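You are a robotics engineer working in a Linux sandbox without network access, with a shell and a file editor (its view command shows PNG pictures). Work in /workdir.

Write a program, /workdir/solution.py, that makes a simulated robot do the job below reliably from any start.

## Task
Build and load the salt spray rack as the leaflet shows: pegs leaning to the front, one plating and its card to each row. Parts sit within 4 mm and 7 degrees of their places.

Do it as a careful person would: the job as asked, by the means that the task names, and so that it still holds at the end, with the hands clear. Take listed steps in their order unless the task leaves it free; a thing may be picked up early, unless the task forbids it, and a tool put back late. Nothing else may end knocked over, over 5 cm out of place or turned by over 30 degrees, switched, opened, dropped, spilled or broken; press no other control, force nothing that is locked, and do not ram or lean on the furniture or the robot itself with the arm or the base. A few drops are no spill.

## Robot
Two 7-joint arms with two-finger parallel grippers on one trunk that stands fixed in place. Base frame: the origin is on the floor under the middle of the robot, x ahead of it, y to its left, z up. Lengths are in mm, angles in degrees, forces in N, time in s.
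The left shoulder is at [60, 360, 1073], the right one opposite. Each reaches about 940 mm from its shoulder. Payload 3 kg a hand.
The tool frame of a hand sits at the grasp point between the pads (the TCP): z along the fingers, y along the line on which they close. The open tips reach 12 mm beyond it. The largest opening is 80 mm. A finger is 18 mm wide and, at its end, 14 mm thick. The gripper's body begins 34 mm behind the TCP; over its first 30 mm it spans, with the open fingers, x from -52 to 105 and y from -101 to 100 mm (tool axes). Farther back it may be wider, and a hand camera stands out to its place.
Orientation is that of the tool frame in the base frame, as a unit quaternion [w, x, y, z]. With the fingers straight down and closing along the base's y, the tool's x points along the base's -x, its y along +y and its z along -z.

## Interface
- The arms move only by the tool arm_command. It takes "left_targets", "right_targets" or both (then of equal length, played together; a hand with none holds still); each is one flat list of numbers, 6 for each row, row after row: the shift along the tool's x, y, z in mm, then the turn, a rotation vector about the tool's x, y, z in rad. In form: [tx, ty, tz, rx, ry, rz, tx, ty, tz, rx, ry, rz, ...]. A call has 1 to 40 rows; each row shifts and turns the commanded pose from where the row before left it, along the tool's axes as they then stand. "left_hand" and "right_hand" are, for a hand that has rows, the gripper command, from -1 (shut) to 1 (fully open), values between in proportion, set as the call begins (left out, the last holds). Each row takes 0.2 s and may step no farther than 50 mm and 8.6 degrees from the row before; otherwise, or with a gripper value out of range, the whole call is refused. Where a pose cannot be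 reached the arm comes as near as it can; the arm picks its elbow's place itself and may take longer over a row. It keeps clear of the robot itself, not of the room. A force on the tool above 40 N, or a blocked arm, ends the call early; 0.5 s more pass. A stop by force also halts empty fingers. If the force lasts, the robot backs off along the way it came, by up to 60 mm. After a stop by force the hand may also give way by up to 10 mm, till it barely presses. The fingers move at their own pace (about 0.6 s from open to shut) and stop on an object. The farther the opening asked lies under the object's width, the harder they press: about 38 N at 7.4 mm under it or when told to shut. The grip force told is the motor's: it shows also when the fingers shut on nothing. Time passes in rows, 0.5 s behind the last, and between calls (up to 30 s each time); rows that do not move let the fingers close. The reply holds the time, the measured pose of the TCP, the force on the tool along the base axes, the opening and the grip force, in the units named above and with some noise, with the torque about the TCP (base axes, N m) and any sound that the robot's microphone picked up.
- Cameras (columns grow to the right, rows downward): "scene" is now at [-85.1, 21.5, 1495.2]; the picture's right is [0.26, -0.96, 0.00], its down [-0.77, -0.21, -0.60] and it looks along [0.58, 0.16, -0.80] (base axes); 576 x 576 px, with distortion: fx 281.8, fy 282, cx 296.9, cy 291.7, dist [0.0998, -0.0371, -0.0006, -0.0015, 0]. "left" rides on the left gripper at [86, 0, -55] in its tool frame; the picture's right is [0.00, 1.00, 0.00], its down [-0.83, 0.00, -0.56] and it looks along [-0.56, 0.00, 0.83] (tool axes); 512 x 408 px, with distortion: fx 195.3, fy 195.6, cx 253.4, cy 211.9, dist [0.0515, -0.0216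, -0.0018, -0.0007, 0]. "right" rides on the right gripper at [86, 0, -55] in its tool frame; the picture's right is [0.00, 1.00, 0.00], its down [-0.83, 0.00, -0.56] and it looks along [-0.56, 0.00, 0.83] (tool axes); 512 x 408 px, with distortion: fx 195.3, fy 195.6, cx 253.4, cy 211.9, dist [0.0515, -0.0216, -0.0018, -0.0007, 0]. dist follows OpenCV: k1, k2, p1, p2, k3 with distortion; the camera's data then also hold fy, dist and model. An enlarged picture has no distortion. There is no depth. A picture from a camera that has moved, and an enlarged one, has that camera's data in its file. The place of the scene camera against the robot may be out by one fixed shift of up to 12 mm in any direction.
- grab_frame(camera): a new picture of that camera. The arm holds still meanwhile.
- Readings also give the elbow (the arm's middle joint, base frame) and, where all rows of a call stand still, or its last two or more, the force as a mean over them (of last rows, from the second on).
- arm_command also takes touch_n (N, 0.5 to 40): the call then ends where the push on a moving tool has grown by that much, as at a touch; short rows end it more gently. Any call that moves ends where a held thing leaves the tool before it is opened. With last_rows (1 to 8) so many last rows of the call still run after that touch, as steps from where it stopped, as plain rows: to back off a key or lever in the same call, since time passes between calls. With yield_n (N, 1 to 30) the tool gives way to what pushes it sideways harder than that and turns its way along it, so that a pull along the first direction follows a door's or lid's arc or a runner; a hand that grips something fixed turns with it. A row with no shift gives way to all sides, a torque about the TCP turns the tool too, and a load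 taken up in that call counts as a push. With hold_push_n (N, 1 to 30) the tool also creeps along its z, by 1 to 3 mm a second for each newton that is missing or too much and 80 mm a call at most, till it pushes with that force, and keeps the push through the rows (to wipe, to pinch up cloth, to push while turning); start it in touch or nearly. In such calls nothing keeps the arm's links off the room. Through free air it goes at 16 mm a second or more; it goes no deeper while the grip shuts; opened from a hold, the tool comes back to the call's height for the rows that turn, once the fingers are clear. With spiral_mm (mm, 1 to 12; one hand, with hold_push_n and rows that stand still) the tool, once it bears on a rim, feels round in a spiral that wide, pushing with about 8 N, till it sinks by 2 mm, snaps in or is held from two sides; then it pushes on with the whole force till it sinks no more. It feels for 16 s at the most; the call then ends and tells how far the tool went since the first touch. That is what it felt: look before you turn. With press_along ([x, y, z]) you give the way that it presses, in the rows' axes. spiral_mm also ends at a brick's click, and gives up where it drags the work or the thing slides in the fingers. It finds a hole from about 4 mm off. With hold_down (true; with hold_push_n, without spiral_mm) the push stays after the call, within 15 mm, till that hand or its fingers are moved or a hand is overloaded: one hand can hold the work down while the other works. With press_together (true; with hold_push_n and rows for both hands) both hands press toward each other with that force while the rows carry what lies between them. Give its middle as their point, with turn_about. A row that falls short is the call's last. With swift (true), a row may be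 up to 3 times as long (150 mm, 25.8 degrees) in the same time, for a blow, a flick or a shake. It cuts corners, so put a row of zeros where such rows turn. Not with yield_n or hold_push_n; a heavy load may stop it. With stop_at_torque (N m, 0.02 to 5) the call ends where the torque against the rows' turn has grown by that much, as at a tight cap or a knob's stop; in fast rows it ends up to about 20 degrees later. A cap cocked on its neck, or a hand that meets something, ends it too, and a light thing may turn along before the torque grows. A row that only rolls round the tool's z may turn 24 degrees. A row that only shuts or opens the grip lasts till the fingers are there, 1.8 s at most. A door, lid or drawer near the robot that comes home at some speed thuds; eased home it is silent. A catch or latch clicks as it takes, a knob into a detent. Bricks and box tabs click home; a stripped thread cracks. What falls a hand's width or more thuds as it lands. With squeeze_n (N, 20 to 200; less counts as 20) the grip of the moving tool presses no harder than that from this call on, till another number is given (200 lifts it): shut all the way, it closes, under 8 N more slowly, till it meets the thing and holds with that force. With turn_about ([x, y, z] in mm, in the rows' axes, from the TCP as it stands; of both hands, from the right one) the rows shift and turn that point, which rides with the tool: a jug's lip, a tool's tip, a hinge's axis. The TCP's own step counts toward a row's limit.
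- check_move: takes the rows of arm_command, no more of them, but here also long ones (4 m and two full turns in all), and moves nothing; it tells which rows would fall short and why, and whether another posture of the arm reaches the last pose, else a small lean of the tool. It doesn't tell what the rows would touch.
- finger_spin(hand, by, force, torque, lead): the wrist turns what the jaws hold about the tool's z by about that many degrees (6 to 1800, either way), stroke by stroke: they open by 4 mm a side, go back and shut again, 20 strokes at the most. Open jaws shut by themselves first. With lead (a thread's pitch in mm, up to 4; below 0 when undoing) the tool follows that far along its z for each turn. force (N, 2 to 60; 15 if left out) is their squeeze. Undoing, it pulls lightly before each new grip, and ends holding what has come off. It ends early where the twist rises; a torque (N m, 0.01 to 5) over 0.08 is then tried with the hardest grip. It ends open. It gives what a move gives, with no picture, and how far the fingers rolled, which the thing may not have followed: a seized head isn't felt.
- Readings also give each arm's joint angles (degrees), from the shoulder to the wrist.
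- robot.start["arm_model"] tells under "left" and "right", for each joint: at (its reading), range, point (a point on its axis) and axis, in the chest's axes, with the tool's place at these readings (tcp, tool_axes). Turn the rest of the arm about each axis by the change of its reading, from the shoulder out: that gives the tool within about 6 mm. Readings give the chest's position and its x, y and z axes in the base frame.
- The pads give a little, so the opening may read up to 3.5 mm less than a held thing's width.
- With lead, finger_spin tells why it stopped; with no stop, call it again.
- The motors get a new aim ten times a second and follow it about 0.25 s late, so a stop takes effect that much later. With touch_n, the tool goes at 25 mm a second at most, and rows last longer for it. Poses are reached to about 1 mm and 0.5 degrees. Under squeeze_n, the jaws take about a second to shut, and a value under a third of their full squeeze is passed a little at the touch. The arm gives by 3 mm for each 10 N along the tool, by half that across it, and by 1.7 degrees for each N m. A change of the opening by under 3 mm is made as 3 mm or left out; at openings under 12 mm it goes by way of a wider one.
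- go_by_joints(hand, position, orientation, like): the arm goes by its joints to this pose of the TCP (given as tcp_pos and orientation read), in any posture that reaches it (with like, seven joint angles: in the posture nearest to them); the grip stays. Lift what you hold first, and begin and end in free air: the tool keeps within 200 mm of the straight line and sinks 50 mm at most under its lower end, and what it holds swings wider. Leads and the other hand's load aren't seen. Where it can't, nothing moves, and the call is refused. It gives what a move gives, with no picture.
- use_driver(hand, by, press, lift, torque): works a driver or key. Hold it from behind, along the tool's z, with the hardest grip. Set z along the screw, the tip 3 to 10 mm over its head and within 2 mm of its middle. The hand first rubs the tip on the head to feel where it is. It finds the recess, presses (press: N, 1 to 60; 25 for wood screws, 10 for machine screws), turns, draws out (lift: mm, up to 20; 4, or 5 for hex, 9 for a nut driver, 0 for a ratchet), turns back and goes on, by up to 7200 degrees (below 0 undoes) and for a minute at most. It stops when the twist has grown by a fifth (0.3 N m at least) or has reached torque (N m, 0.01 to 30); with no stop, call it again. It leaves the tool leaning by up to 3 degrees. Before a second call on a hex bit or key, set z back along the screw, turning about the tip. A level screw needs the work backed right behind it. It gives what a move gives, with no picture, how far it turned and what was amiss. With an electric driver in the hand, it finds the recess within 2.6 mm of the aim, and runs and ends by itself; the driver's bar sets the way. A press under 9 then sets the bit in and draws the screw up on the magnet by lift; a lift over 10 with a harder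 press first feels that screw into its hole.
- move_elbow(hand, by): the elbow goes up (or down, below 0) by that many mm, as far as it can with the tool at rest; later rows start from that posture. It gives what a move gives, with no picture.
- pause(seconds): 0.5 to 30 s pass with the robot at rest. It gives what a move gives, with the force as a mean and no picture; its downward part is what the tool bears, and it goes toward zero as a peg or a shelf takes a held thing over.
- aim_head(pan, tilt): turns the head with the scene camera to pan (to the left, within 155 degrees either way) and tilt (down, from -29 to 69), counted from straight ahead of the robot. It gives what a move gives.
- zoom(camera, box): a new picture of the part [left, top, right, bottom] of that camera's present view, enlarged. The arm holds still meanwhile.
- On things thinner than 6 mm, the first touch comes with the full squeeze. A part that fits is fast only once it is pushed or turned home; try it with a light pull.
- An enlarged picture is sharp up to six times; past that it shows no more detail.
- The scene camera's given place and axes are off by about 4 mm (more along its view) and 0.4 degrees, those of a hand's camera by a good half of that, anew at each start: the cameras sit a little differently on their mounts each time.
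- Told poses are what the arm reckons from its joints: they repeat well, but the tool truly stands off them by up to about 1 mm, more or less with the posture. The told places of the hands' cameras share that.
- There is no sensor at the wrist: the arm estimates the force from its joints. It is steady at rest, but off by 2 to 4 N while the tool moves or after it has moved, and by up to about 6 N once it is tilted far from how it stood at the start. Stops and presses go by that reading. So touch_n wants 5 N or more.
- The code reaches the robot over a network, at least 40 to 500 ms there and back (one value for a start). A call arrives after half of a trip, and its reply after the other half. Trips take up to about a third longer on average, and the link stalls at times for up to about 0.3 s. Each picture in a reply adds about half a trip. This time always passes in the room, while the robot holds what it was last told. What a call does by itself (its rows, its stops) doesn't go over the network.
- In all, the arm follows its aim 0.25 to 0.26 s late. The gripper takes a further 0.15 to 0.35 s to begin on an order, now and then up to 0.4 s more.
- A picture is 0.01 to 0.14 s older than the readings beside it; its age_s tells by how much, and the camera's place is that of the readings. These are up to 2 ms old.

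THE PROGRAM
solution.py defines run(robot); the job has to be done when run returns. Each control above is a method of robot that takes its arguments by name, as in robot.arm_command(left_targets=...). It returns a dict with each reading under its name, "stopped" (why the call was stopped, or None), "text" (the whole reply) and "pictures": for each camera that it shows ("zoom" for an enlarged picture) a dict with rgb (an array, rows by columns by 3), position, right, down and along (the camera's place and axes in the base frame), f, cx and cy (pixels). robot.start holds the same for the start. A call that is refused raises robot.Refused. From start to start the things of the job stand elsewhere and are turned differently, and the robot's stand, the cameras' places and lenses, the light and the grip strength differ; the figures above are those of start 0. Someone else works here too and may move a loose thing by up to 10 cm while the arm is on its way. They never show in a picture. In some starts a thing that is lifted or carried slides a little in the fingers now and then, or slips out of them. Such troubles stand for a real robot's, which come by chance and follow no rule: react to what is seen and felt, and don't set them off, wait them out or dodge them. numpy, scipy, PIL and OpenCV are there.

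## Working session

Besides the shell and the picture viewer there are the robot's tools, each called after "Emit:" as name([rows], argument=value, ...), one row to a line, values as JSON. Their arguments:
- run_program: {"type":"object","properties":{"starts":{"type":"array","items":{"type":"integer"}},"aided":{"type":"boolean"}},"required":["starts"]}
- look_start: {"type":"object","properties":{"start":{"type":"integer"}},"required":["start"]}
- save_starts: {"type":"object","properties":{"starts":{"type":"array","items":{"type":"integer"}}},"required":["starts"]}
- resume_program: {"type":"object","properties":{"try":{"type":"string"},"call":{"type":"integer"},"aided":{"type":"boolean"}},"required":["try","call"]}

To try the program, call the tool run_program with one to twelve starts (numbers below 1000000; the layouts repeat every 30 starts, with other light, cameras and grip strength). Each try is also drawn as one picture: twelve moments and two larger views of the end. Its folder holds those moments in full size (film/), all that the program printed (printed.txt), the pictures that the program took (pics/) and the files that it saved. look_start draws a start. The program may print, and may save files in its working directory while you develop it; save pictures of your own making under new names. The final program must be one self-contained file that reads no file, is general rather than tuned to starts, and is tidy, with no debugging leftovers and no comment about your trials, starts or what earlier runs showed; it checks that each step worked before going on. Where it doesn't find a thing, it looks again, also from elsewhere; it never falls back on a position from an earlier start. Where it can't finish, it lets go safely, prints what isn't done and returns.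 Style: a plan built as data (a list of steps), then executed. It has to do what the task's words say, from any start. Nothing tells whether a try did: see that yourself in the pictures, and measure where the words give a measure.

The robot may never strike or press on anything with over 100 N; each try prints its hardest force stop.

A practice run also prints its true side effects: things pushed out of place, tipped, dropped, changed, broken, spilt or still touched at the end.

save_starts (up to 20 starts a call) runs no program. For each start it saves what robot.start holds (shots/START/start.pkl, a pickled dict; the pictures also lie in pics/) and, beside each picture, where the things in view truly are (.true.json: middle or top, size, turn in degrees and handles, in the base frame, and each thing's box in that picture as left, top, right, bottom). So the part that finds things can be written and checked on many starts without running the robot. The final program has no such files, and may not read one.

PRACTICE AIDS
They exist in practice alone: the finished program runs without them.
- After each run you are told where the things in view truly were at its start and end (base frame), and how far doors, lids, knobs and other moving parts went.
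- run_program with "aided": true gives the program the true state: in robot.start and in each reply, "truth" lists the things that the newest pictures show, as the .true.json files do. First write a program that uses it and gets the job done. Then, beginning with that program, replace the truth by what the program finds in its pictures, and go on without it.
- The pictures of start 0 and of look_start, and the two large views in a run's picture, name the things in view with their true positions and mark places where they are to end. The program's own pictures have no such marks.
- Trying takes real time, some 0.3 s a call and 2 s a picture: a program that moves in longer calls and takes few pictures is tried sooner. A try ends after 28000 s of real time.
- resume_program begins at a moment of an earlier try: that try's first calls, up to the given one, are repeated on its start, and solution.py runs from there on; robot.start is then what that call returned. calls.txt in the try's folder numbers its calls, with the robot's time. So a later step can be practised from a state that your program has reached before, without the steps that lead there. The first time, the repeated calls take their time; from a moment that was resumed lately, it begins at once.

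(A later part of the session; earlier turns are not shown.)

```bash
cd /workdir && cat src/50_bench.py
```

```text
# ---------------------------------------------------------------- what is where

def around(centre, radius):
    return tuple((c - radius, c + radius) for c in centre[:2])


def padded(bodies, margin):
    """Corners of boxes round the bodies, with a margin."""
    return np.vstack([apply(b.pose, box(*zip(b.solid.low - margin, b.solid.high + margin))) for b in bodies])


def level(move, about):
    """The part of a small move that keeps things flat on the bench, as it acts at a point."""
    x, y, _ = apply(move, about)
    return pose(x, y, 0, heading(move)) @ pose(*-about[:2])


def flat(T):
    return pose(*T[:2, 3], BENCH, heading(T))


class Bench:
    """The things on the bench as last seen, and the moves of the arms among them."""
    SURE, LIKELY = 0.66, 0.5
    MARGIN, CELL = 18.0, 5.0
    REACH = (150, 900), (-550, 850)
    SORTS = list(dict.fromkeys((step.kind, step.colour) for step in PLAN))

    def __init__(self, robot):
        self.robot = robot
        self.arms = [Arm(robot, "left"), Arm(robot, "right")]
        self.scene = Camera(robot, "scene")
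        self.scene_pose = camera_pose(self.scene.data)
        self.area = self.REACH
        self.top = Body(TOP, pose(z=BENCH))
        self.shoulders = [Body(SHOULDER, pose(*arm.shoulder)) for arm in self.arms]
        self.fixtures, self.rack, self.loose = {}, {}, []
        self.eyes, self.bare = [], None

    def things(self, *but):
        return [b for b in [*self.fixtures.values(), *self.rack.values(), *self.loose] if b not in but]

    def room(self, bodies, limit):
        return min(body.clearance(thing, limit) for body in bodies for thing in [self.top, *self.shoulders, *self.things()])

    # -- moving

    def travel(self, arm, target):
        """Takes the arm to the target by the shortest way that keeps clear of everything."""
        arm.raise_elbow()
        start = arm.pose
        ends = [(T[:3, 3], self.room(arm.bodies(T), self.MARGIN)) for T in (start, target)]
        bearable = max(arm.strain(start), arm.strain(target))

        def is_clear(tool, care):
            wanted = min(care * self.MARGIN, *(room + care * np.linalg.norm(tool[:3, 3] - end) / 4 for end, room in ends))
            return arm.strain(tool) < bearable + 6 / care and self.room(arm.bodies(tool), self.MARGIN) > wanted - 1.5

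        def length(route):
            return sum(gap(a, b)[0] + 10 for a, b in zip([start, *route], route))
        routes = []
        for up, over, back in itertools.product((0, 15, 35, 65, 110, 170, 280), (0, 20, 50, 110, 240), (0, 60, 140)):
            routes.append([pose(-back, 0, rise) @ T for rise, T in ((up, start), (over, target)) if rise or back] + [target])
        routes.sort(key=length)
        for care in (1.0, 0.5, 0.15):
            refusals = 0
            for route in routes:
                poses = arm.through(route, step=12, turn=5)
                if refusals < 4 and all(is_clear(T, care) for first in (3, 1, 2, 0) for T in poses[first::4]):
                    if arm.can_reach(route):
                        return arm.go(route)
                    refusals += 1
        arm.is_stuck = True
        raise Setback(f"the {arm.side} arm has no clear way")

    def park(self, *arms):
        for arm in arms:
            if not arm.is_wound_up and gap(arm.pose, arm.parking)[0] > 10:
                with contextlib.suppress(Setback):
                    self.travel(arm, arm.parking)
            if arm.is_wound_up or gap(arm.pose, arm.parking)[0] > 10:
                arm.unwind()

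    def call_on(self, arm):
        self.park(*(other for other in self.arms if other is not arm or arm.is_wound_up))

    def overlook(self, point, radius, arms=None):
        """Brings a hand's camera over the point, at another place than the last few times; returns that arm."""
        distance, options = 150 + 1.2 * radius, []
        arms = arms or [arm for arm in self.arms if arm.part] or self.arms
        for arm, yaw, pitch, slant in itertools.product(arms, range(-180, 180, 45), (0, 15), (15, 30, 45)):
            turned = pose(yaw=yaw) @ DOWN @ pose(pitch=pitch)
            eye = point - distance * apply(pose(yaw=yaw, pitch=-slant), (0, 0, -1))
            tool = pose(*eye - apply(turned, arm.mount[:3, 3])) @ turned
            stale = sum(max(0, 1 - np.linalg.norm(eye - old) / (0.55 * distance)) for old in self.eyes[-3:])
            hidden = any(fixture.hides(eye, np.array([point + (0, 0, 25)]))[0] for fixture in self.fixtures.values())
            away, turn = gap(arm.pose, tool)
            if slant + pitch <= 45:
                options.append((arm.strain(tool) + slant / 8 + turn / 90 + away / 400 + 12 * stale + 20 * hidden, arm, tool, eye))
        roomy = (option for option in sorted(options, key=lambda o: o[0]) if self.room(option[1].bodies(option[2], Arm.OPEN), 30) >= 30)
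        for _, arm, tool, eye in itertools.islice(roomy, 6):
            self.call_on(arm)
            if arm.can_reach([tool]):
                self.travel(arm, tool)
                if not arm.part:
                    arm.grip(Arm.OPEN)
                self.eyes.append(eye)
                return arm
        raise Setback("there is no room to look from above")

    # -- looking

    def scene_view(self, area, height=80):
        return self.scene.view(self.scene_pose, box(*area, (BENCH, BENCH + height)))

    def scene_sights(self):
        """The bench in strips, each with its view, while the arms are out of the way."""
        self.park(*self.arms)
        depth, (right, left) = self.area
        borders = np.linspace(right, left, 5)
        return [(self.scene_view((depth, (a - 140, b + 140))), (depth, (a - 15, b + 15))) for a, b in zip(borders, borders[1:])]

    def hand_view(self, spot, radius, arms=None):
        arm = self.overlook(spot, radius, arms)
        view = arm.look(box(*around(spot, radius), (BENCH, BENCH + 60)))
        view.screens += arm.bodies(arm.pose)[1:]
        return view

    def find_base(self, view, area, lift=1.0):
        """The base in that area, by the best of several fits: its front face and its top can pass for each other."""
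        for _, base in detect([(view, area)], BASE, "grey", pose(z=BENCH), (-135, -45), lift=lift):
            guesses = [base.moved(pose(x)) for x in (0, -12, 12, -24, 24)]
            result, base = max(((settle(guess, [view], 4, 0.8, lift=lift), guess) for guess in guesses), key=lambda f: f[0].support)
            if result.support > self.LIKELY:
                return base.moved(result.move)
        raise Setback("the base is not in sight")

    def turn_head(self, pan):
        self.robot.aim_head(pan=pan, tilt=53)
        self.scene_pose = camera_pose(self.robot.grab_frame(camera="scene")["pictures"]["scene"])

    def survey(self):
        """Calibrates the cameras and finds the bench, the base and what stands behind it."""
        self.area = self.REACH
        for arm in self.arms:
            arm.go([arm.clear_of_bench, arm.parking])
        overview = self.scene_view(self.area, 300)
        base = self.find_base(overview, self.area, lift=6)
        close = self.scene.view(self.scene_pose, padded([base], 30))
        seen = self.find_base(close, around(base.centre, 40), lift=5)
        self.scene.white = overview.white = np.median(close.rgb[close.silhouette([seen])], axis=0)
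        self.rack["base"] = base = Body(BASE, flat(seen.pose))
        self.correct_scene(base.pose @ inv(seen.pose), overview)
        for arm in self.arms[::-1]:
            calibrated = arm.calibrate()
            view = self.hand_view(base.centre, 150, [arm])
            arm.camera.white = view.white = np.median(view.rgb[view.silhouette([base]) & ~view.silhouette(view.screens)], axis=0)
            if not (calibrated or arm.calibrate()):
                raise Setback(f"the {arm.side} camera does not show the fingers")
        seen = flat(self.find_base(view, around(base.centre, 130)).pose)
        if gap(base.pose, seen)[0] < 25:
            self.correct_scene(seen @ inv(base.pose), overview)
        base.pose = seen

    def correct_scene(self, move, overview):
        """Shifts the head camera's pose, and finds the bench's edges, the wall and the leaflet with it."""
        self.scene_pose = overview.pose = move @ self.scene_pose
        overview.eye = overview.pose[:3, 3]
        xs, ys = np.arange(100, 1000, 3.0), np.arange(-600, 900, 3.0)
        green = overview.flatten(overview.likeness("bench"), xs, ys, BENCH) > 0.5
        self.area = tuple(axis[np.flatnonzero(counts > 0.2 * counts.max())[[0, -1]]] for axis, counts in ((xs, green.sum(1)), (ys, green.sum(0))))
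        back = self.area[0][1]
        self.fixtures["wall"] = Body(WALL, pose(back))
        behind = ((back - 130, back), around(self.rack["base"].centre, 250)[1])
        self.find_fixture("leaflet", [(overview, behind)], LEAFLET, "paper", (-105, -75))

    def find_fixture(self, name, sights, solid, colour, yaws):
        for quality, body in detect(sights, solid, colour, pose(z=BENCH), yaws):
            if quality > self.LIKELY:
                self.fixtures[name] = body

    def missing(self, kind, colour):
        """How many parts of that sort are neither in the rack, nor in a hand, nor seen lying about."""
        wanted = sum(step.kind is kind and step.colour == colour and step.name not in self.rack for step in PLAN)
        known = [*self.loose, *(arm.part for arm in self.arms if arm.part)]
        return wanted - sum(part.kind is kind and part.colour == colour for part in known)

    def missing_sorts(self):
        return [sort for sort in self.SORTS if self.missing(*sort) > 0]

    def take_stock(self, least=SURE):
        """Finds the missing parts: with the head camera, then with the hands' cameras, first where it showed likely ones."""
        sights = self.scene_sights()
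        self.find_fixture("stand", sights, STAND, "wood", (-180, 0))
        self.find_fixture("tray", sights, TRAY, "white", (-90, 90))
        doubtful = []
        for kind, colour in sorted(self.missing_sorts(), key=lambda sort: -sort[0].solid.size):
            for quality, body in detect(sights, kind.solid, colour, kind.rests[0], kind.yaws, self.missing(kind, colour), self.things()):
                if quality > (self.SURE if kind in (ENDS, BARS) else self.LIKELY):
                    self.loose.append(Part(body.solid, body.pose, colour, kind))
                else:
                    doubtful.append((body.centre, body.span + 20))
        self.map_bare_bench(self.scene_view(self.area))
        depth, (right, left) = self.area
        sweep = [np.array([np.mean(depth), y, BENCH]) for y in np.linspace(left - 150, right + 150, 5)]
        fellows = [part.centre for part in self.loose if any(part.kind is kind for kind, _ in self.missing_sorts())]
        sweep.sort(key=lambda spot: sum(np.linalg.norm(spot - centre) for centre in fellows or [self.rack["base"].centre]))
        if "stand" in self.fixtures and any(kind is CARDS for kind, _ in self.missing_sorts()):
            doubtful.append((self.fixtures["stand"].centre, 110))
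        for spot, radius in doubtful + [(spot, 210) for spot in sweep]:
            if self.missing_sorts():
                self.review(spot, radius, least)

    def grid(self):
        return [np.arange(low, high, self.CELL) for low, high in self.area]

    def map_bare_bench(self, view):
        """Notes which cells of the bench hold nothing but known things."""
        known = view.silhouette([thing for thing in self.things() if thing.solid is not WALL])
        bare = view.flatten(np.maximum(view.match("bench"), known), *self.grid(), BENCH) > 0.5
        self.bare = ndimage.binary_closing(bare, iterations=2)

    def level_ground(self, *but):
        """A function that tells for places on the bench how far it is to the nearest edge of the bench or of anything on it."""
        free = self.bare.copy()
        for thing in self.things(*but):
            cells = np.rint((apply(thing.pose, thing.solid.points)[:, :2] - [low for low, _ in self.area]) / self.CELL).astype(int)
            free[tuple(cells[((cells >= 0) & (cells < free.shape)).all(1)].T)] = False
        return RegularGridInterpolator(self.grid(), self.CELL * ndimage.distance_transform_edt(free), bounds_error=False, fill_value=0)

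    def ground_under(self, x, y):
        """The known thing that lies at a place, if any, and the height of what one would set a part on there."""
        eye = np.array([x, y, BENCH + 1000])
        for thing in self.things():
            depth = thing.solid.cast(apply(inv(thing.pose), eye), -thing.pose[2:3, :3])[0][0]
            if depth < 1000:
                return thing, eye[2] - depth
        return None, BENCH

    def confirm(self, part, view, shift, least, share):
        """Corrects a loose part's pose by a view; tells whether enough of its edges and of its colour are there."""
        others, turn = self.things(part), 100 * shift / part.solid.size
        result = settle(part, [view], shift, turn, others, *((shift, turn) if part.askew else (min(1.5, shift / 2), 0.3)))
        seen = part.moved(result.move)
        if result.support < least or view.colour_share(seen, part.colour, others) < share:
            return False
        part.pose = seen.pose
        return True

    def review(self, spot, radius=150, least=SURE, suspects=()):
        """Looks round a spot from above, forgets the parts that are gone and finds the missing ones, at last from close by."""
        spot = np.r_[spot[:2], BENCH]
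        views = [self.hand_view(spot, radius)]
        for part in [part for part in self.loose if np.linalg.norm(part.centre - spot) < 0.8 * radius]:
            if views[0].shows(part.corners).mean() > 0.9 and not self.confirm(part, views[0], 2.5, 0.5, 0.3):
                self.loose.remove(part)
        if self.missing_sorts():
            views.append(self.hand_view(spot, radius))
        distant = []
        for kind, colour in self.missing_sorts():
            for quality, part in hunt(views, around(spot, radius), kind, colour, self.missing(kind, colour), self.things(), suspects):
                if radius > part.span + 25 and 0.45 < quality < 0.92:
                    distant.append((part, self.LIKELY if quality > least else least))
                elif quality > least:
                    if kind is CARDS and part.pose[2, 2] < 0.9 and is_upside_down(part, max(views, key=lambda view: view.silhouette([part]).sum())):
                        part.pose = part.pose @ pose(z=40, pitch=180)
                    self.loose.append(part)
        for part, enough in distant:
            if self.missing(part.kind, part.colour) > 0:
                self.review(part.centre, part.span, enough, [part])

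    def shift_rack(self, move):
        for body in self.rack.values():
            body.pose = move @ body.pose

    def find_rack(self):
        """Looks at the base from above and takes the rack to be where it now stands."""
        base, rack = self.rack["base"], list(self.rack.values())
        view = self.hand_view(base.centre, 210)
        result = fit(rack, [view], base.pose, (6, 6, 1, 0.2, 0.2, 2), self.things(*rack))
        if result.support < self.SURE:
            self.shift_rack(flat(self.find_base(view, around(base.centre, 130)).pose) @ inv(base.pose))
            result = fit(rack, [view], base.pose, (3, 3, 1, 0.2, 0.2, 1), self.things(*rack))
        self.shift_rack(level(result.move, base.centre))
```

```bash
cd /workdir && cat src/60_job.py
```

```text
# ---------------------------------------------------------------- choosing grasps and places

def cheapest(options, extra, count):
    """The cheapest options, which begin with a cost, once a further cost that is slow to reckon has been added."""
    ranked = []
    for cost, *option in sorted(options, key=lambda o: o[0])[:500]:
        if len(ranked) >= count and cost > ranked[count - 1][0]:
            break
        ranked.append((cost + extra(*option), *option))
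        ranked.sort(key=lambda o: o[0])
    return ranked[:count]


def stands(place):
    return abs(place[2, 2]) > 0.9


def way_out(place, tool):
    """The way in which the hand comes to a part and leaves it: along the part's axis if it stands, else along the fingers."""
    up = place[:3, 2] * np.sign(place[2, 2]) if stands(place) else -tool[:3, 2]
    return unit(up - (up @ tool[:3, 1]) * tool[:3, 1])


@dataclass(eq=False)
class Reach:
    """A grasp on a part at some place."""
    place: np.ndarray
    grasp: Grasp
    part: Part = None
    cramp: float = None

    def __post_init__(self):
        self.tool = self.place @ self.grasp.pose
        self.slant = (tilt(self.tool) / 25) ** 2

    def raised(self, height):
        return pose(*height * way_out(self.place, self.tool)) @ self.tool


class Planner:
    """Weighs grasps and places by the room that they leave the hand and the reach that they ask of the arm."""
    STEEPEST, AFFORDABLE = 66.0, 45.0

    def __init__(self, bench):
        self.bench = bench
        self.mishaps = []

    def reaches(self, kind, grasp, place, part=None):
        found = [Reach(place @ symmetry, grasp, part) for symmetry in kind.symmetries]
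        return [reach for reach in found if tilt(reach.tool) < self.STEEPEST]

    def cramp(self, reach, ignoring=()):
        """A cost for how little room the open hand has at the grasp and on its way there, and for mishaps with it."""
        if reach.cramp is None:
            bench, solid = self.bench, hand_solid(reach.grasp.gape)
            hand, stopped, above = (Body(solid, reach.raised(height)) for height in (0, reach.grasp.slack, 35))
            room = min(12, 4 * bench.top.clearance(stopped, 3) + 4, 4 * reach.part.clearance(hand, 3) + 2 if reach.part else 12)
            for thing in [*bench.shoulders, *bench.things(reach.part, *ignoring)]:
                is_ground = thing.solid in (TRAY, STAND, BASE)
                clearance = min(body.clearance(thing, 12) for body in (stopped if is_ground else hand, above))
                room = min(room, 3 * clearance + 3 if is_ground else clearance)
            failures = sum(away < 8 and turn < 12 for away, turn in (gap(reach.tool, tool) for tool in self.mishaps))
            reach.cramp = ((12 - room) / 4) ** 2 + 10 * max(0, 1 - room) + 8 * failures
        return reach.cramp

    def effort(self, arm, reach, before):
        """A cost for bringing the tool to a grasp from where it was before."""
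        spins = [arm.spin_and_tilt(tool)[0] for tool in (before, reach.tool)]
        return arm.strain(reach.tool) + reach.slant + gap(before, reach.tool)[0] / 200 + abs(spins[1] - spins[0]) / 120

    def first_in_reach(self, ranked, limit):
        for cost, arm, take, *put in ranked:
            if cost < limit:
                self.bench.call_on(arm)
                if arm.can_reach([T for reach in (take, *put) for T in (reach.raised(60), reach.tool, reach.raised(60))]):
                    return arm, take, *put
        return None

    def to_seat(self, parts, goal):
        """The arm and the grasps, at one of the parts and at the goal, of the best way to put it in; None if there is none."""
        kind, options = parts[0].kind, []
        for grasp in kind.grasps:
            takes = [take for part in parts for take in self.reaches(kind, grasp, part.pose, part)]
            puts = self.reaches(kind, grasp, goal)
            for arm in self.bench.arms:
                first, second = ([(self.effort(arm, r, arm.pose), arm.spin_and_tilt(r.tool)[0], r) for r in reaches] for reaches in (takes, puts))
                options += [(grasp.cost + a + b + abs(s - t) / 90 + np.linalg.norm(take.tool[:3, 3] - put.tool[:3, 3]) / 150, arm, take, put)
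                            for (a, s, take), (b, t, put) in itertools.product(first, second)]
        return self.first_in_reach(cheapest(options, lambda arm, take, put: self.cramp(take) + self.cramp(put), 10), self.AFFORDABLE)

    def to_take(self, parts, grasps):
        """The arm and the grasp of the best way to take one of the parts; None if there is none."""
        options = [(grasp.cost + self.detour(part.kind, grasp) + self.effort(arm, take, arm.pose), arm, take)
                   for part, grasp, arm in itertools.product(parts, grasps, self.bench.arms)
                   for take in self.reaches(part.kind, grasp, part.pose, part)]
        return self.first_in_reach(cheapest(options, lambda arm, take: self.cramp(take), 10), 1.5 * self.AFFORDABLE)

    def in_the_way(self, parts):
        """The loose parts that keep the hand from the best grasp on one of the parts."""
        kind, others = parts[0].kind, [other for other in self.bench.loose if other not in parts]
        options = [(self.promise(kind, take), take) for part in parts for take in self.all_reaches(kind, part.pose, part)]
        for _, take in cheapest(options, lambda take: self.cramp(take, others), 1):
            hand = Body(hand_solid(take.grasp.gape), take.tool)
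            return [other for other in others if hand.clearance(other, 3) < 3]
        return []

    def all_reaches(self, kind, place, part=None):
        return [reach for grasp in kind.grasps + kind.rough_grasps for reach in self.reaches(kind, grasp, place, part)]

    def promise(self, kind, take):
        """A cost for a grasp that is still to come, with whichever arm suits it."""
        return take.grasp.cost + take.slant + self.detour(kind, take.grasp) + min(arm.strain(take.tool) for arm in self.bench.arms)

    @functools.cache
    def detour(self, kind, grasp):
        """A cost for the setting down that a grasp needs before the part can be put in."""
        return 0 if grasp in kind.grasps else min((cost for cost, *_ in self.stances(kind, grasp)), default=np.inf)

    def stances(self, kind, grasp):
        """The ways to set a part down over the origin from that grasp, best first: a cost, the grasp, and how the part will rest."""
        found, hand = [], hand_solid(grasp.gape)

        def lowered(place):
            body = Body(kind.solid, place)
            return pose(*-body.centre[:2], -body.corners[:, 2].min()) @ place
        for rest, lean, symmetry in itertools.product(kind.rests, both_ways((0, kind.lean)), kind.symmetries):
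            reach = Reach(lowered(rest @ symmetry @ grasp.pose @ pose(pitch=lean) @ inv(grasp.pose)), grasp)
            if tilt(reach.tool) < self.STEEPEST:
                room = self.bench.top.clearance(Body(hand, pose(500, 0, BENCH) @ reach.tool), 8)
                if room > -1.5:
                    cost = (kind.wobble if rest is kind.rests[0] else 25) + abs(lean) / 6 + reach.slant + (8 - room) / 2
                    found.append((cost, reach, lowered(rest @ symmetry)))
        return sorted(found, key=lambda f: f[0])

    def to_bench(self, arm):
        """The grasp at the best free place for what the arm holds: one from which it can be taken up well again."""
        bench, kind = self.bench, arm.part.kind
        _, stance, rest = [*self.stances(kind, Grasp(inv(arm.hold), arm.grasp.width, slack=arm.grasp.slack)), *self.stances(kind, arm.grasp)][0]
        outline = apply(rest, kind.solid.points[::len(kind.solid.points) // 60 + 1])
        spots = box(*(np.arange(low + 30, high - 20, 24) for low, high in bench.area), (0,))[:, :2]
        distance_to_edge, options = bench.level_ground(), []
        rooms = {yaw: distance_to_edge(spots[:, None] + apply(pose(yaw=yaw), outline)[:, :2]).min(1) for yaw in range(0, 360, 30)}
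        for n in np.flatnonzero(np.max([*rooms.values()], axis=0) > 8):
            ground, z = bench.ground_under(*spots[n])
            if ground is None or ground.solid in (TRAY, BASE):
                cost = sum(np.linalg.norm(spots[n] - body.centre[:2]) for body in (arm.held, bench.rack["base"])) / 100
                cost += max(0, bench.area[0][0] + 90 - spots[n, 0]) / 10 - 4 * (kind is NUTS and ground is not None and ground.solid is TRAY)
                for yaw in (yaw for yaw in rooms if rooms[yaw][n] > 8):
                    there = pose(*spots[n], z, yaw)
                    put = Reach(there @ stance.place, stance.grasp)
                    options.append((cost + max(0, 35 - rooms[yaw][n]) / 4 + self.effort(arm, put, arm.pose), put, there @ rest))

        def next_grasp(place):
            takes = [(self.promise(kind, take), take) for take in self.all_reaches(kind, place)]
            return min((cost for cost, _ in cheapest(takes, self.cramp, 1)), default=np.inf)

        def crowding(put, _):
            return self.cramp(put) + 100 * (min(Body(kind.solid, pose(z=3) @ put.place).clearance(thing, 1) for thing in bench.things()) < 1)
        roomy = cheapest(options, crowding, 150)
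        ranked = cheapest(roomy, lambda put, place: next_grasp(place), 10)
        choice = self.first_in_reach([(cost, arm, put) for cost, put, _ in ranked], 3 * self.AFFORDABLE)
        if choice is None:
            raise Setback("there is no free place on the bench")
        return choice[1]

    def stand_shift(self, card, group, home, enough):
        """The small slide of the stand, first in the group, that gives one of its cards the most room; None if it has enough."""
        bench, stand, distance_to_edge = self.bench, group[0], self.bench.level_ground(*self.bench.things())

        def tightness(move):
            takes = [(take.grasp.cost + take.slant, take) for grasp in CARDS.grasps for take in self.reaches(CARDS, grasp, move @ card.pose)]
            return cheapest(takes, lambda take: self.cramp(take, group), 1)[0][0]

        def is_free(body):
            return all(body.clearance(thing, 3) >= 3 for thing in bench.things(*group)) and distance_to_edge(body.corners[:, :2]).min() > 0
        present = tightness(pose())
        if present < enough:
            return None
        shifts = [(x, y) for x in range(0, -41, -10) for y in range(0, -41, -10) if np.hypot(x, y) < 42]
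        places = [pose(x, y) @ home @ pose(yaw=yaw) for x, y in shifts for yaw in (-11, 0, 11, 22)]
        moves = [(np.dot(gap(stand.pose, place), (1 / 30, 1 / 18)), place @ inv(stand.pose)) for place in places if is_free(Body(STAND, place))]
        for cost, move in cheapest(moves, tightness, 1):
            return move if cost < present - 1 else None
        return None


# ---------------------------------------------------------------- the job

class Job:
    APPROACH, LIFT, HOVER = 65.0, 35.0, 8.0
    ATTEMPTS, ROUNDS = 9, 2
    OFF, TURNED = 3.2, 5.5
    SLIDES = ((0.15, 0.15, 0.15, 0.2, 0.2, 0.2), (0.2, 0.15, 5, 0.2, 1, 0.2), (0.2, 0.3, 5, 3, 4, 4),
              (4, 0.15, 5, 0.2, 6, 0.2), (4, 1, 5, 4, 8, 8))

    def __init__(self, robot):
        self.bench = Bench(robot)
        self.planner = Planner(self.bench)
        self.arm = self.bench.arms[0]
        self.symmetry = self.stand_home = self.spot = None
        self.least, self.fumbles = 0.7, 0

    @contextlib.contextmanager
    def reporting(self, what):
        """Tells of a setback or a refusal, and goes on after the block."""
        try:
            yield
        except (Setback, self.bench.robot.Refused) as setback:
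            print(f"{what}: {setback}")

    def goal(self, step):
        return self.bench.rack[step.guides[0]].pose @ step.seat

    def mishap(self, tool, what):
        self.planner.mishaps.append(tool)
        return Setback(what)

    # -- taking

    def sight(self, part, shift, least, share):
        view = self.arm.look(padded([part], 2 * shift + 4))
        if not self.bench.confirm(part, view, shift, least - 0.1 * part.askew, share):
            self.bench.loose.remove(part)
            raise Setback("the part is not where it was seen")

    def seize(self, arm, take):
        """Closes the fingers on a loose part; returns its pose in the tool's frame."""
        self.arm, part, grasp = arm, take.part, take.grasp
        part.pose, self.spot = take.place, part.centre
        self.bench.travel(arm, take.raised(self.APPROACH))
        arm.grip(grasp.gape)
        self.sight(part, 3.0, self.least, 0.25)
        take = Reach(part.pose, grasp)
        if arm.feel([take.raised(self.APPROACH - 15), take.tool]) and gap(arm.pose, take.tool)[0] > 3 + grasp.slack:
            raise self.mishap(take.tool, "the hand touched something on its way down")
        self.sight(part, 1.0, self.least - 0.15, 0.0)
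        if gap(part.pose @ grasp.pose, arm.pose)[0] > 1.8:
            arm.feel([part.pose @ grasp.pose])
        offset = untwist(inv(part.pose @ grasp.pose) @ arm.pose)
        arm.grip(grasp.width - grasp.pinch)
        if not -3.5 < arm.opening - grasp.width < 1.2:
            arm.grip(grasp.gape)
            self.bench.loose.remove(part)
            raise self.mishap(take.tool, "the fingers did not close on the part")
        return inv(grasp.pose @ twist(offset * [1, 0, 1, 0, 1, 0]))

    def take(self, arm, take):
        hold = self.seize(arm, take)
        self.bench.loose.remove(take.part)
        arm.part, arm.grasp, arm.hold, self.fumbles = take.part, take.grasp, hold, 0
        self.lift(way_out(take.place, arm.pose) if stands(take.place) else Z)

    def lift(self, up):
        """Lifts the held part; near an edge of the bench, it is drawn inward as soon as it is free."""
        arm, (front, back) = self.arm, self.bench.area[0]
        x, straight = arm.held.centre[0], pose(*self.LIFT * up) @ arm.pose
        top = pose(np.clip(front + 70 - x, 0, 20) - np.clip(x - back + 120, 0, 35)) @ straight
        for free in (pose(*height * up) @ arm.pose for height in (4, 10, 16, 22)):
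            if gap(top, straight)[0] > 5 and all(self.bench.room(arm.bodies(T), 3) > 2 for T in arm.between(free, top, step=3)):
                return arm.go([free, top])
        arm.go([straight])

    def check_hold(self):
        """Looks whether the part has slid in the fingers, and takes the simplest slide that explains the picture."""
        arm = self.arm
        view = arm.look(padded([arm.held], 8))
        fits = [fit([arm.held], [view], arm.pose, spread, self.bench.things()) for spread in self.SLIDES]
        best = max(fits, key=lambda f: f.support - 0.06 * fits.index(f))
        if best.support < self.least - 0.2:
            raise Setback("the part does not lie in the fingers as it did")
        arm.hold = inv(arm.pose) @ best.move @ arm.held.pose

    def release(self, way):
        arm = self.arm
        arm.part = None
        arm.grip(arm.grasp.gape - 1)
        arm.go([pose(*50 * way) @ arm.pose])

    # -- making room

    def set_down(self):
        """Lowers the held part onto a free place until it touches, lets go and looks how it lies."""
        arm = self.arm
        with contextlib.suppress(Setback):
            self.check_hold()
        put = self.planner.to_bench(arm)
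        self.bench.travel(arm, pose(z=self.LIFT) @ put.tool)
        self.spot = put.tool[:3, 3]
        arm.feel([pose(z=-12) @ put.tool], step=3, force=7)
        body = arm.held
        self.release(way_out(body.pose, arm.pose))
        self.bench.review(body.centre, body.span, Bench.LIKELY)

    def move_aside(self, parts):
        """Takes one of the parts to a free place and stands it up there if it can; failing that, a neighbour that hems it in."""
        choice = self.planner.to_take(parts, parts[0].kind.grasps + parts[0].kind.rough_grasps)
        for other in () if choice else self.planner.in_the_way(parts):
            choice = choice or self.planner.to_take([other], other.kind.grasps + other.kind.rough_grasps)
        if choice is None:
            self.spot = parts[0].centre
            self.bench.loose.remove(parts[0])
            raise Setback("no grasp has room and reach")
        self.take(*choice)
        self.set_down()

    def free_card(self, card):
        """Slides the stand a little, by one of its cards, as long as that card has too little room for the hand."""
        bench, stand = self.bench, self.bench.fixtures.get("stand")
        cards = [part for part in bench.loose if stand and part.kind is CARDS and stand.surrounds(part.pose[:3, 3], 0) and part.pose[2, 2] > 0.98]
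        for enough in (5, 10, 10) if card in cards else ():
            self.stand_home = stand.pose if self.stand_home is None else self.stand_home
            move = self.planner.stand_shift(card, [stand, *cards], self.stand_home, enough)
            choice = None if move is None else self.planner.to_take(cards, CARDS.grasps)
            if not choice:
                return
            self.seize(*choice)
            self.drag_stand(move, [stand, *cards], choice[1].grasp)

    def drag_stand(self, move, group, grasp):
        """Moves the hand that grips a card in the stand, lets go and looks where the stand has come to."""
        bench, arm, start = self.bench, self.arm, self.arm.pose
        arm.feel([move @ start], step=3)
        for body in group:
            body.pose = level(arm.pose @ inv(start), start[:3, 3]) @ body.pose
        arm.grip(grasp.gape)
        arm.go([pose(z=self.APPROACH) @ arm.pose])
        view = arm.look(padded(group, 15))
        result = fit(group, [view], pose(*start[:3, 3]), (3, 3, 1, 0.2, 0.2, 5), bench.things(*group))
        for body in group:
            body.pose = level(result.move, start[:3, 3]) @ body.pose

    # -- putting in

    def guides(self, step):
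        return [self.bench.rack[name] for name in step.guides]

    def landmarks(self, step):
        """The step's guides, and what has been put on them already."""
        rack = self.bench.rack
        return self.guides(step) + [rack[other.name] for other in PLAN if other.guides == step.guides and other.name in rack]

    def aim(self, step, guides, shift):
        """The seat as the hand's camera shows it."""
        bench, arm = self.bench, self.arm
        self.check_hold()
        goal = self.goal(step) @ self.symmetry
        view = arm.look(padded([Body(step.kind.solid, goal)], 45))
        view.disregard(arm.held)
        result = fit(guides, [view], pose(*goal[:3, 3]), (shift, shift, 1.0, 0.2, 0.2, shift / 3), [*bench.things(*guides), arm.held])
        if result.support < self.least - 0.1:
            raise Setback("the rack is not where it was seen")
        bench.shift_rack(level(result.move, goal[:3, 3]))
        return result.move @ goal

    def insert(self, step):
        bench, arm, hover = self.bench, self.arm, step.kind.depth + self.HOVER
        outward = inv(self.symmetry)[:3, 2]

        def over(seat, height):
            return seat @ pose(*height * outward) @ inv(arm.hold)
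        bench.travel(arm, over(self.goal(step) @ self.symmetry, hover + 30))
        self.spot = self.goal(step)[:3, 3]
        seat = self.aim(step, self.landmarks(step), 2.0)
        if arm.feel([over(seat, hover + 20), over(seat, hover)]):
            raise self.mishap(over(seat, 0), "the part touched something over its seat")
        for force in (12, 20):
            seat = self.aim(step, self.guides(step), 0.8)
            arm.feel([over(seat, hover - 4), over(seat, -1.0)], step=2.5, force=force)
            if (inv(seat) @ arm.held.pose)[:3, 3] @ outward < 2.0:
                break
            arm.feel([over(seat, hover)], force=25)
        else:
            raise self.mishap(over(seat, 0), "the part does not go home")
        bench.rack[step.name] = Part(step.kind.solid, self.goal(step) @ self.symmetry, step.colour, step.kind)
        self.release(seat[:3, :3] @ outward)

    def measure(self, arm, step, part):
        """The part as a fresh look shows it against its guides; None if it is not near its seat."""
        bench, guides = self.bench, self.landmarks(step)
        view = arm.look(padded([part], 40))
        rack = fit(guides, [view], pose(*part.centre), (1.5, 2, 1, 0.2, 0.2, 0.3), [part, *bench.things(*guides)])
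        seen = part.moved(rack.move)
        own = fit([seen], [view], pose(*seen.centre), (1.2, 1.2, 1.2, *[80 / part.solid.size] * 3), bench.things())
        seen = seen.moved(own.move)
        if own.support < 0.45 or view.colour_share(seen, part.colour, bench.things()) < 0.2:
            return None
        return Part(part.solid, inv(rack.move) @ seen.pose, part.colour, part.kind, askew=True)

    def verify(self, step, arm):
        """Makes sure that a step's part is home, by a second look from elsewhere if the first leaves doubt."""
        bench = self.bench
        expected = bench.rack.pop(step.name)
        places = [Body(expected.solid, self.goal(step) @ symmetry) for symmetry in step.kind.symmetries]
        for again in (False, True):
            if again:
                bench.rack[step.name] = expected
                arm = bench.overlook(expected.centre, 30)
                del bench.rack[step.name]
            part = self.measure(arm, step, expected)
            if part:
                off, turned = np.linalg.norm(places[0].centre - part.centre), min(gap(place.pose, part.pose)[1] for place in places)
                if off < self.OFF and turned < self.TURNED:
                    bench.rack[step.name] = expected
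                    print(f"{step.name}: {off:.1f} mm and {turned:.1f} degrees from its place")
                    return
        if part:
            bench.loose.append(part)
            raise Setback(f"the part sits {off:.1f} mm and {turned:.1f} degrees from its place")
        raise Setback("the part is not at its place")

    # -- the steps

    def fetch(self, step):
        """Takes up a part for the step, with a grasp that can put it in."""
        seated = Body(step.kind.solid, self.goal(step))
        for _ in range(5):
            parts = [part for part in self.bench.loose if part.kind is step.kind and part.colour == step.colour]
            if not parts:
                raise Setback("no such part is in sight")
            blocking = [part for part in self.bench.loose if part.centre[2] > BENCH + 25 and part.clearance(seated, 14) < 14][:1]
            choice = None
            if set(blocking) <= set(parts):
                self.free_card(parts[0])
                choice = self.planner.to_seat(blocking or parts, seated.pose)
            if choice:
                arm, take, put = choice
                self.symmetry = inv(seated.pose) @ put.place
                return self.take(arm, take)
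            self.move_aside(blocking or parts)
        raise Setback("the part cannot be brought into a pose to be put in")

    def recover(self, step):
        """Draws the hand out of whatever went wrong and looks at what has changed there, then farther and farther round."""
        arm, bench = self.arm, self.bench
        tip = arm.pose[:3, 3]
        if bench.room(arm.bodies(arm.pose), 20) < 20:
            arm.feel([pose(z=40) @ arm.pose], step=15, force=25)
        if arm.part:
            self.fumbles += 1
            return self.set_down() if self.symmetry is None or self.fumbles > 2 else bench.find_rack()
        seated = Part(step.kind.solid, self.goal(step), step.colour, step.kind)
        if bench.missing(step.kind, step.colour) > 0 and self.spot is not None:
            if np.linalg.norm(self.spot - seated.centre) < 60:
                bench.rack[step.name] = seated
                with contextlib.suppress(Setback):
                    return self.verify(step, bench.overlook(seated.centre, 30))
            bench.review(self.spot, seated.span + 50)
            if bench.missing(step.kind, step.colour) > 0:
                bench.review((self.spot + tip) / 2, 200)
        if bench.missing(step.kind, step.colour) > 0:
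            bench.take_stock(min(Bench.SURE, self.least))

    def see_through(self, step):
        searches, self.spot = 0, None
        for attempt in range(self.ATTEMPTS):
            self.least = 0.7 - 0.025 * attempt
            with self.reporting(step.name):
                if attempt:
                    self.recover(step)
                    searches += self.bench.missing(step.kind, step.colour) > 0
                if step.name not in self.bench.rack:
                    if not self.arm.part:
                        self.symmetry = None
                        self.fetch(step)
                    self.insert(step)
                    self.verify(step, self.arm)
                return
            if searches >= 2:
                break
        self.empty_hand()

    def empty_hand(self):
        for _ in range(3):
            with self.reporting("setting down"):
                if self.arm.part:
                    self.set_down()

    def prepare(self):
        """Finds the base and the parts, with the head turned another way each time that this fails."""
        for pan in (None, 0, 30, -25):
            with self.reporting("looking over the bench"):
                if pan is not None:
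                    self.bench.turn_head(pan)
                self.bench.survey()
                return self.bench.take_stock()
        self.bench.rack.clear()

    def inspect(self):
        """Looks once more at the load, and strikes from the rack what is no longer home."""
        steps = [step for step in PLAN if step.kind in (NUTS, CARDS) and step.name in self.bench.rack]
        for guides, row in itertools.groupby(sorted(steps, key=lambda step: step.guides), key=lambda step: step.guides):
            for n, step in enumerate(row):
                with self.reporting(step.name):
                    if n == 0:
                        self.arm = self.bench.overlook(self.bench.rack[guides[0]].centre, 70)
                    self.verify(step, self.arm)

    def run(self):
        rack = self.bench.rack
        self.prepare()
        for _ in range(self.ROUNDS):
            for step in PLAN:
                if step.name not in rack and all(name in rack for name in step.guides) and not self.arm.part:
                    self.see_through(step)
            self.inspect()
            if all(step.name in rack for step in PLAN):
                break
        self.empty_hand()
        for arm in self.bench.arms:
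            with self.reporting("clearing the hands"):
                self.bench.park(arm)
        undone = [step.name for step in PLAN if step.name not in rack]
        print("Not done: " + ", ".join(undone) if undone else "The rack is built and loaded.")


def run(robot):
    Job(robot).run()
```

```bash
cd /workdir && cat dev_hooks.py; echo -----; cat drop2_hooks.py; echo ----; cat ed.py lg.sh build.sh; ls runs/030_start57 | head -30; grep -n "sup 0.00\|rack is not" runs/030_start57/log.txt | head -20
```

```text
# ======== dev hooks
import time as _t, inspect as _i, json as _j, traceback as _tb
np.set_printoptions(precision=1, suppress=True, linewidth=200)
_T0=_t.time(); _N=[0]; _LOG=[]
def _e(T): return np.r_[T[:3,3],Rotation.from_matrix(T[:3,:3]).as_euler('ZYX',degrees=True)]
def _u(T): v=untwist(T); return np.r_[v[:3],np.degrees(v[3:])]
_NAMES={id(BASE):'base',id(END):'end',id(BAR):'bar',id(NUT):'nut',id(CARD):'card',id(STAND):'stand',id(LEAFLET):'leaflet',id(TRAY):'tray'}
_f=open('log.txt','w')
def _p(*a): print(*a,file=_f,flush=True)
_print=print
def print(*a,**k):
    if 'from its place' not in str(a[0]) or 'sits' in str(a[0]): _print(*a,**k)
    if 'file' not in k: _print('>>>',*a,file=_f,flush=True)
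_fit=fit
def fit(bodies,views,frame,spread,screens=()):
    r=_fit(bodies,views,frame,spread,screens)
    st=[s.function for s in _i.stack(0)[1:4]]
    if 'detect' in st or 'find_base' in st or 'hunt' in st: return r
    _N[0]+=1; v=views[-1]
    _p(f'  fit#{_N[0]}',st[2] if st[0]=='settle' else st[1] if st[0][0]=='<' else st[0],_NAMES.get(id(bodies[0].solid),'pads'),_u(inv(frame)@r.move@frame),f'sup {r.support:.2f} f {v.focal:.0f}')
    im=np.ascontiguousarray(np.clip(v.rgb[...,::-1]*1.2,0,255).astype(np.uint8))
    try:
        for q in v.pixels(Edges(v,[b.moved(r.move) for b in bodies],screens).points): cv2.circle(im,tuple(np.round(q*16).astype(int)),12,(0,0,255),-1,cv2.LINE_AA,4)
    except Exception: pass
    cv2.imwrite(f'f{_N[0]:03d}.jpg',im,[cv2.IMWRITE_JPEG_QUALITY,80])
    return r
_detect=detect
def detect(views,solid,colour,*a,**k):
    t=_t.time(); r=_detect(views,solid,colour,*a,**k)
    _p('  detect',_NAMES.get(id(solid)),colour,len(views),[f'{q:.2f}{_e(b.pose)}' for q,b in r],f'{_t.time()-t:.1f}s'); return r
_follow=Arm.follow
def follow(self,poses,opening=None,**o):
    try: return _follow(self,poses,opening,**o)
    finally:
        r=self.reading; s=self.side; st=[x.function for x in _i.stack(0)[1:4]]
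        _p(f"{r['time']:.0f}s",s[0],'/'.join(st[::-1]),len(poses),self.pose[:3,3],'err',_u(inv(poses[-1])@self.pose),'w',r[s+'_width'],r[s+'_gripper_force'],'F',r[s+'_contact_force'],'q',np.round(r[s+'_joint angles']).astype(int).tolist(),(r['stopped'] or '')[:110],*[f'{k}={r[k]}' for k in r if 'sound' in k or 'hear' in k])
Arm.follow=follow
_cs=View.colour_share
def cs(self,body,colour,screens=()):
    r=_cs(self,body,colour,screens)
    if _i.stack(0)[1].function in('confirm','measure'): _p('  colour',colour,f'{r:.2f}')
    return r
View.colour_share=cs
import pickle as _pk
_TRUTH=[None]
def _dump(o):
    class P(_pk.Pickler):
        def persistent_id(self,x):
            if isinstance(x,(Solid,Kind)):
                for k,v in globals().items():
                    if v is x: return k
        def reducer_override(self,x):
            if isinstance(x,(Solid,Body,View)): return dict,((('_class',type(x).__name__),*((k,v.astype(np.float16) if k=='rgb' else {} if k in('likenesses','heed') else v) for k,v in x.__dict__.items())),)
            return NotImplemented
    with open(f'h{_N[0]:03d}.pkl','wb') as f: P(f).dump(o)
_hunt=hunt
def hunt(views,area,kind,colour,count,known,sus):
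    t=_t.time(); r=_hunt(views,area,kind,colour,count,known,sus); _N[0]+=1
    _p(f'  hunt#{_N[0]}',_NAMES.get(id(kind.solid)),colour,[f'{q:.2f}{"A" if b.askew else ""}{np.r_[b.centre,_e(b.pose)[3:]]}' for q,b in r],f'{_t.time()-t:.1f}s')
    word={'white':'bar' if kind is BARS else 'end'}.get(colour,colour)
    tr=[(x['centre'],x['yaw'],x['tilt']) for x in _TRUTH[0] or [] if word in x['name'] and not any(np.linalg.norm(k.centre-x['centre'])<6 for k in known)]
    if tr: _p('    truth',tr)
    ims=[]
    for v in views:
        im=np.ascontiguousarray(np.clip(v.rgb[...,::-1]*1.2,0,255).astype(np.uint8))
        for q,b in r:
            for u in v.pixels(Edges(v,[b],known).points): cv2.circle(im,tuple(np.round(u*16).astype(int)),9,(0,0,255),-1,cv2.LINE_AA,4)
        ims.append(im)
    cv2.imwrite(f'f{_N[0]:03d}.jpg',np.hstack(ims),[cv2.IMWRITE_JPEG_QUALITY,85]); _dump((views,area,kind,colour,count,known,tr))
    return r
def _timed(cls,name,show):
    old=getattr(cls,name)
    def new(self,*a):
        t=_t.time(); r=old(self,*a); _p('  ',name,show(r) if r is not None else None,f'{_t.time()-t:.1f}s'); return r
    setattr(cls,name,new)
_R=lambda r:f'{_e(r.tool)} tilt {tilt(r.tool):.0f} w {r.grasp.width:.1f} cramp {r.cramp:.1f}'
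_timed(Planner,'to_seat',lambda r:f'{r[0].side} {_R(r[1])} -> {_R(r[2])}'); _timed(Planner,'to_take',lambda r:f'{r[0].side} {_R(r[1])}')
_timed(Planner,'to_bench',_R); _timed(Planner,'stand_shift',_e)
_cheap=cheapest
def cheapest(o,e,c):
    r=_cheap(o,e,c)
    if c>1: _p('   costs',np.array([x[0] for x in r[:5]]))
    return r
def _wrap(name):
    old=getattr(Arm,name)
    def new(self,*a):
        r0=self.reading; old(self,*a); r=self.reading; s=self.side
        if r is not r0: _p(f"{r['time']:.0f}s",s[0],name,self.pose[:3,3],'elbow',r0[s+'_elbow'],r[s+'_elbow'],'q',np.round(r[s+'_joint angles']).astype(int).tolist(),(r['stopped'] or '')[:110])
    setattr(Arm,name,new)
_wrap('raise_elbow'); _wrap('unwind')
_can=Arm.can_reach
def can(self,stations):
    reply=self.robot.check_move(**self.rows(self.pose,self.through(stations,step=300,turn=45)))
    ok=not any("would fall short" in key for key in reply)
    if not ok: _p('  check_move',self.side,reply['text'][:300].replace('\n',' '))
    return ok
Arm.can_reach=can
_run=run
def run(robot):
    if 'truth' in robot.start:
        z=robot.zoom
        class W:
            def __getattr__(s,k): return getattr(R0,k)
            def zoom(s,**k):
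                r=z(**k); _TRUTH[0]=r.get('truth',_TRUTH[0]); return r
        R0=robot; robot=W()
    try: _run(robot)
    except Exception: _p(_tb.format_exc()); _print(_tb.format_exc()[-300:])
    _print('real %.0f s'%(_t.time()-_T0))
-----

# ======== practice: face grasps, drops on the way
_PROB={id(END):.15,id(BAR):.15,id(NUT):.12,id(CARD):.25}; _RNG=[None]; _LAST=[None]; _DONE={}
_go=Arm.go
def go(self,stations):
    if _RNG[0] is None:
        _RNG[0]=np.random.default_rng(int(self.robot.start['left_tcp_pos'][0]*10))
        for g in CARDS.grasps:
            if g.width==4: g.cost=-6
    g=_RNG[0]; st=[x.function for x in _i.stack(0)[1:4]]
    if self.part and st[0]=='lift':
        _LAST[0]=None; key=(id(self.part.solid),self.part.colour,len(_J[0].bench.rack))
        if key not in _DONE and g.random()<_PROB[id(self.part.solid)]: _DONE[key]=1; _LAST[0]=g.uniform(60,200)
    if self.part and st[0]=='travel' and _LAST[0]:
        P=self.through(stations,step=20); d=np.array([np.linalg.norm(T[:2,3]-self.pose[:2,3]) for T in P]); k=max(1,int((d<_LAST[0]).sum())); _LAST[0]=None
        self.follow(P[:k]); self.part=None; self.follow([self.pose],self.opening+25); _p('   DROP carry')
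        raise Setback('practice drop')
    _go(self,stations)
Arm.go=go
_J=[None]; _ji=Job.__init__
def ji(self,r): _ji(self,r); _J[0]=self
Job.__init__=ji
----
def sub(path,old,new):
    s=open(path).read(); assert s.count(old)==1,(path,old,s.count(old)); open(path,'w').write(s.replace(old,new))
def cut(path,a,b,new):
    s=open(path).read(); i=s.index(a); j=s.index(b,i); open(path,'w').write(s[:i]+new+s[j:])
G,P,PL,V,A,B,J=('src/'+n for n in ('10_geometry.py','20_parts.py','25_plan.py','30_vision.py','40_arm.py','50_bench.py','60_job.py'))
#!/bin/bash
# lg.sh run from to : compact log
sed -n "$2,$3p" runs/$1/log.txt | grep -v -E "check_hold|  colour|/grip " | sed -E 's/ q \[[^]]*\]//; s/ err \[[^]]*\]//; s/ F \[[^]]*\]//; s/  +/ /g; s/stopped in row/STOP/; s/; the command.*//' | cut -c1-${4:-170}
#!/bin/bash
cd /workdir
if [ "$1" = final ]; then cat src/*.py > solution.py; else cat src/*.py dev_hooks.py > solution.py; fi
python3 -m py_compile solution.py && wc -l solution.py
calls.txt
f001.jpg
f002.jpg
f003.jpg
f004.jpg
f005.jpg
f006.jpg
f007.jpg
f008.jpg
f009.jpg
f010.jpg
f011.jpg
f012.jpg
f013.jpg
f014.jpg
f015.jpg
f016.jpg
f017.jpg
f018.jpg
f019.jpg
f020.jpg
f021.jpg
f022.jpg
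f023.jpg
f024.jpg
f025.jpg
f026.jpg
f027.jpg
f028.jpg
f029.jpg
228:  fit#91 aim base [0. 0. 0. 0. 0. 0.] sup 0.00 f 184
229:>>> back bar: the rack is not where it was seen
247:  fit#104 aim base [0. 0. 0. 0. 0. 0.] sup 0.00 f 184
248:>>> back bar: the rack is not where it was seen
251:  fit#105 find_rack base [ 0.  0.  0.  0.  0. -0.] sup 0.00 f 244
261:>>> back bar: the rack is not where it was seen
298:>>> back bar: the rack is not where it was seen
342:>>> back bar: the rack is not where it was seen
378:>>> gold nut 1: the rack is not where it was seen
```

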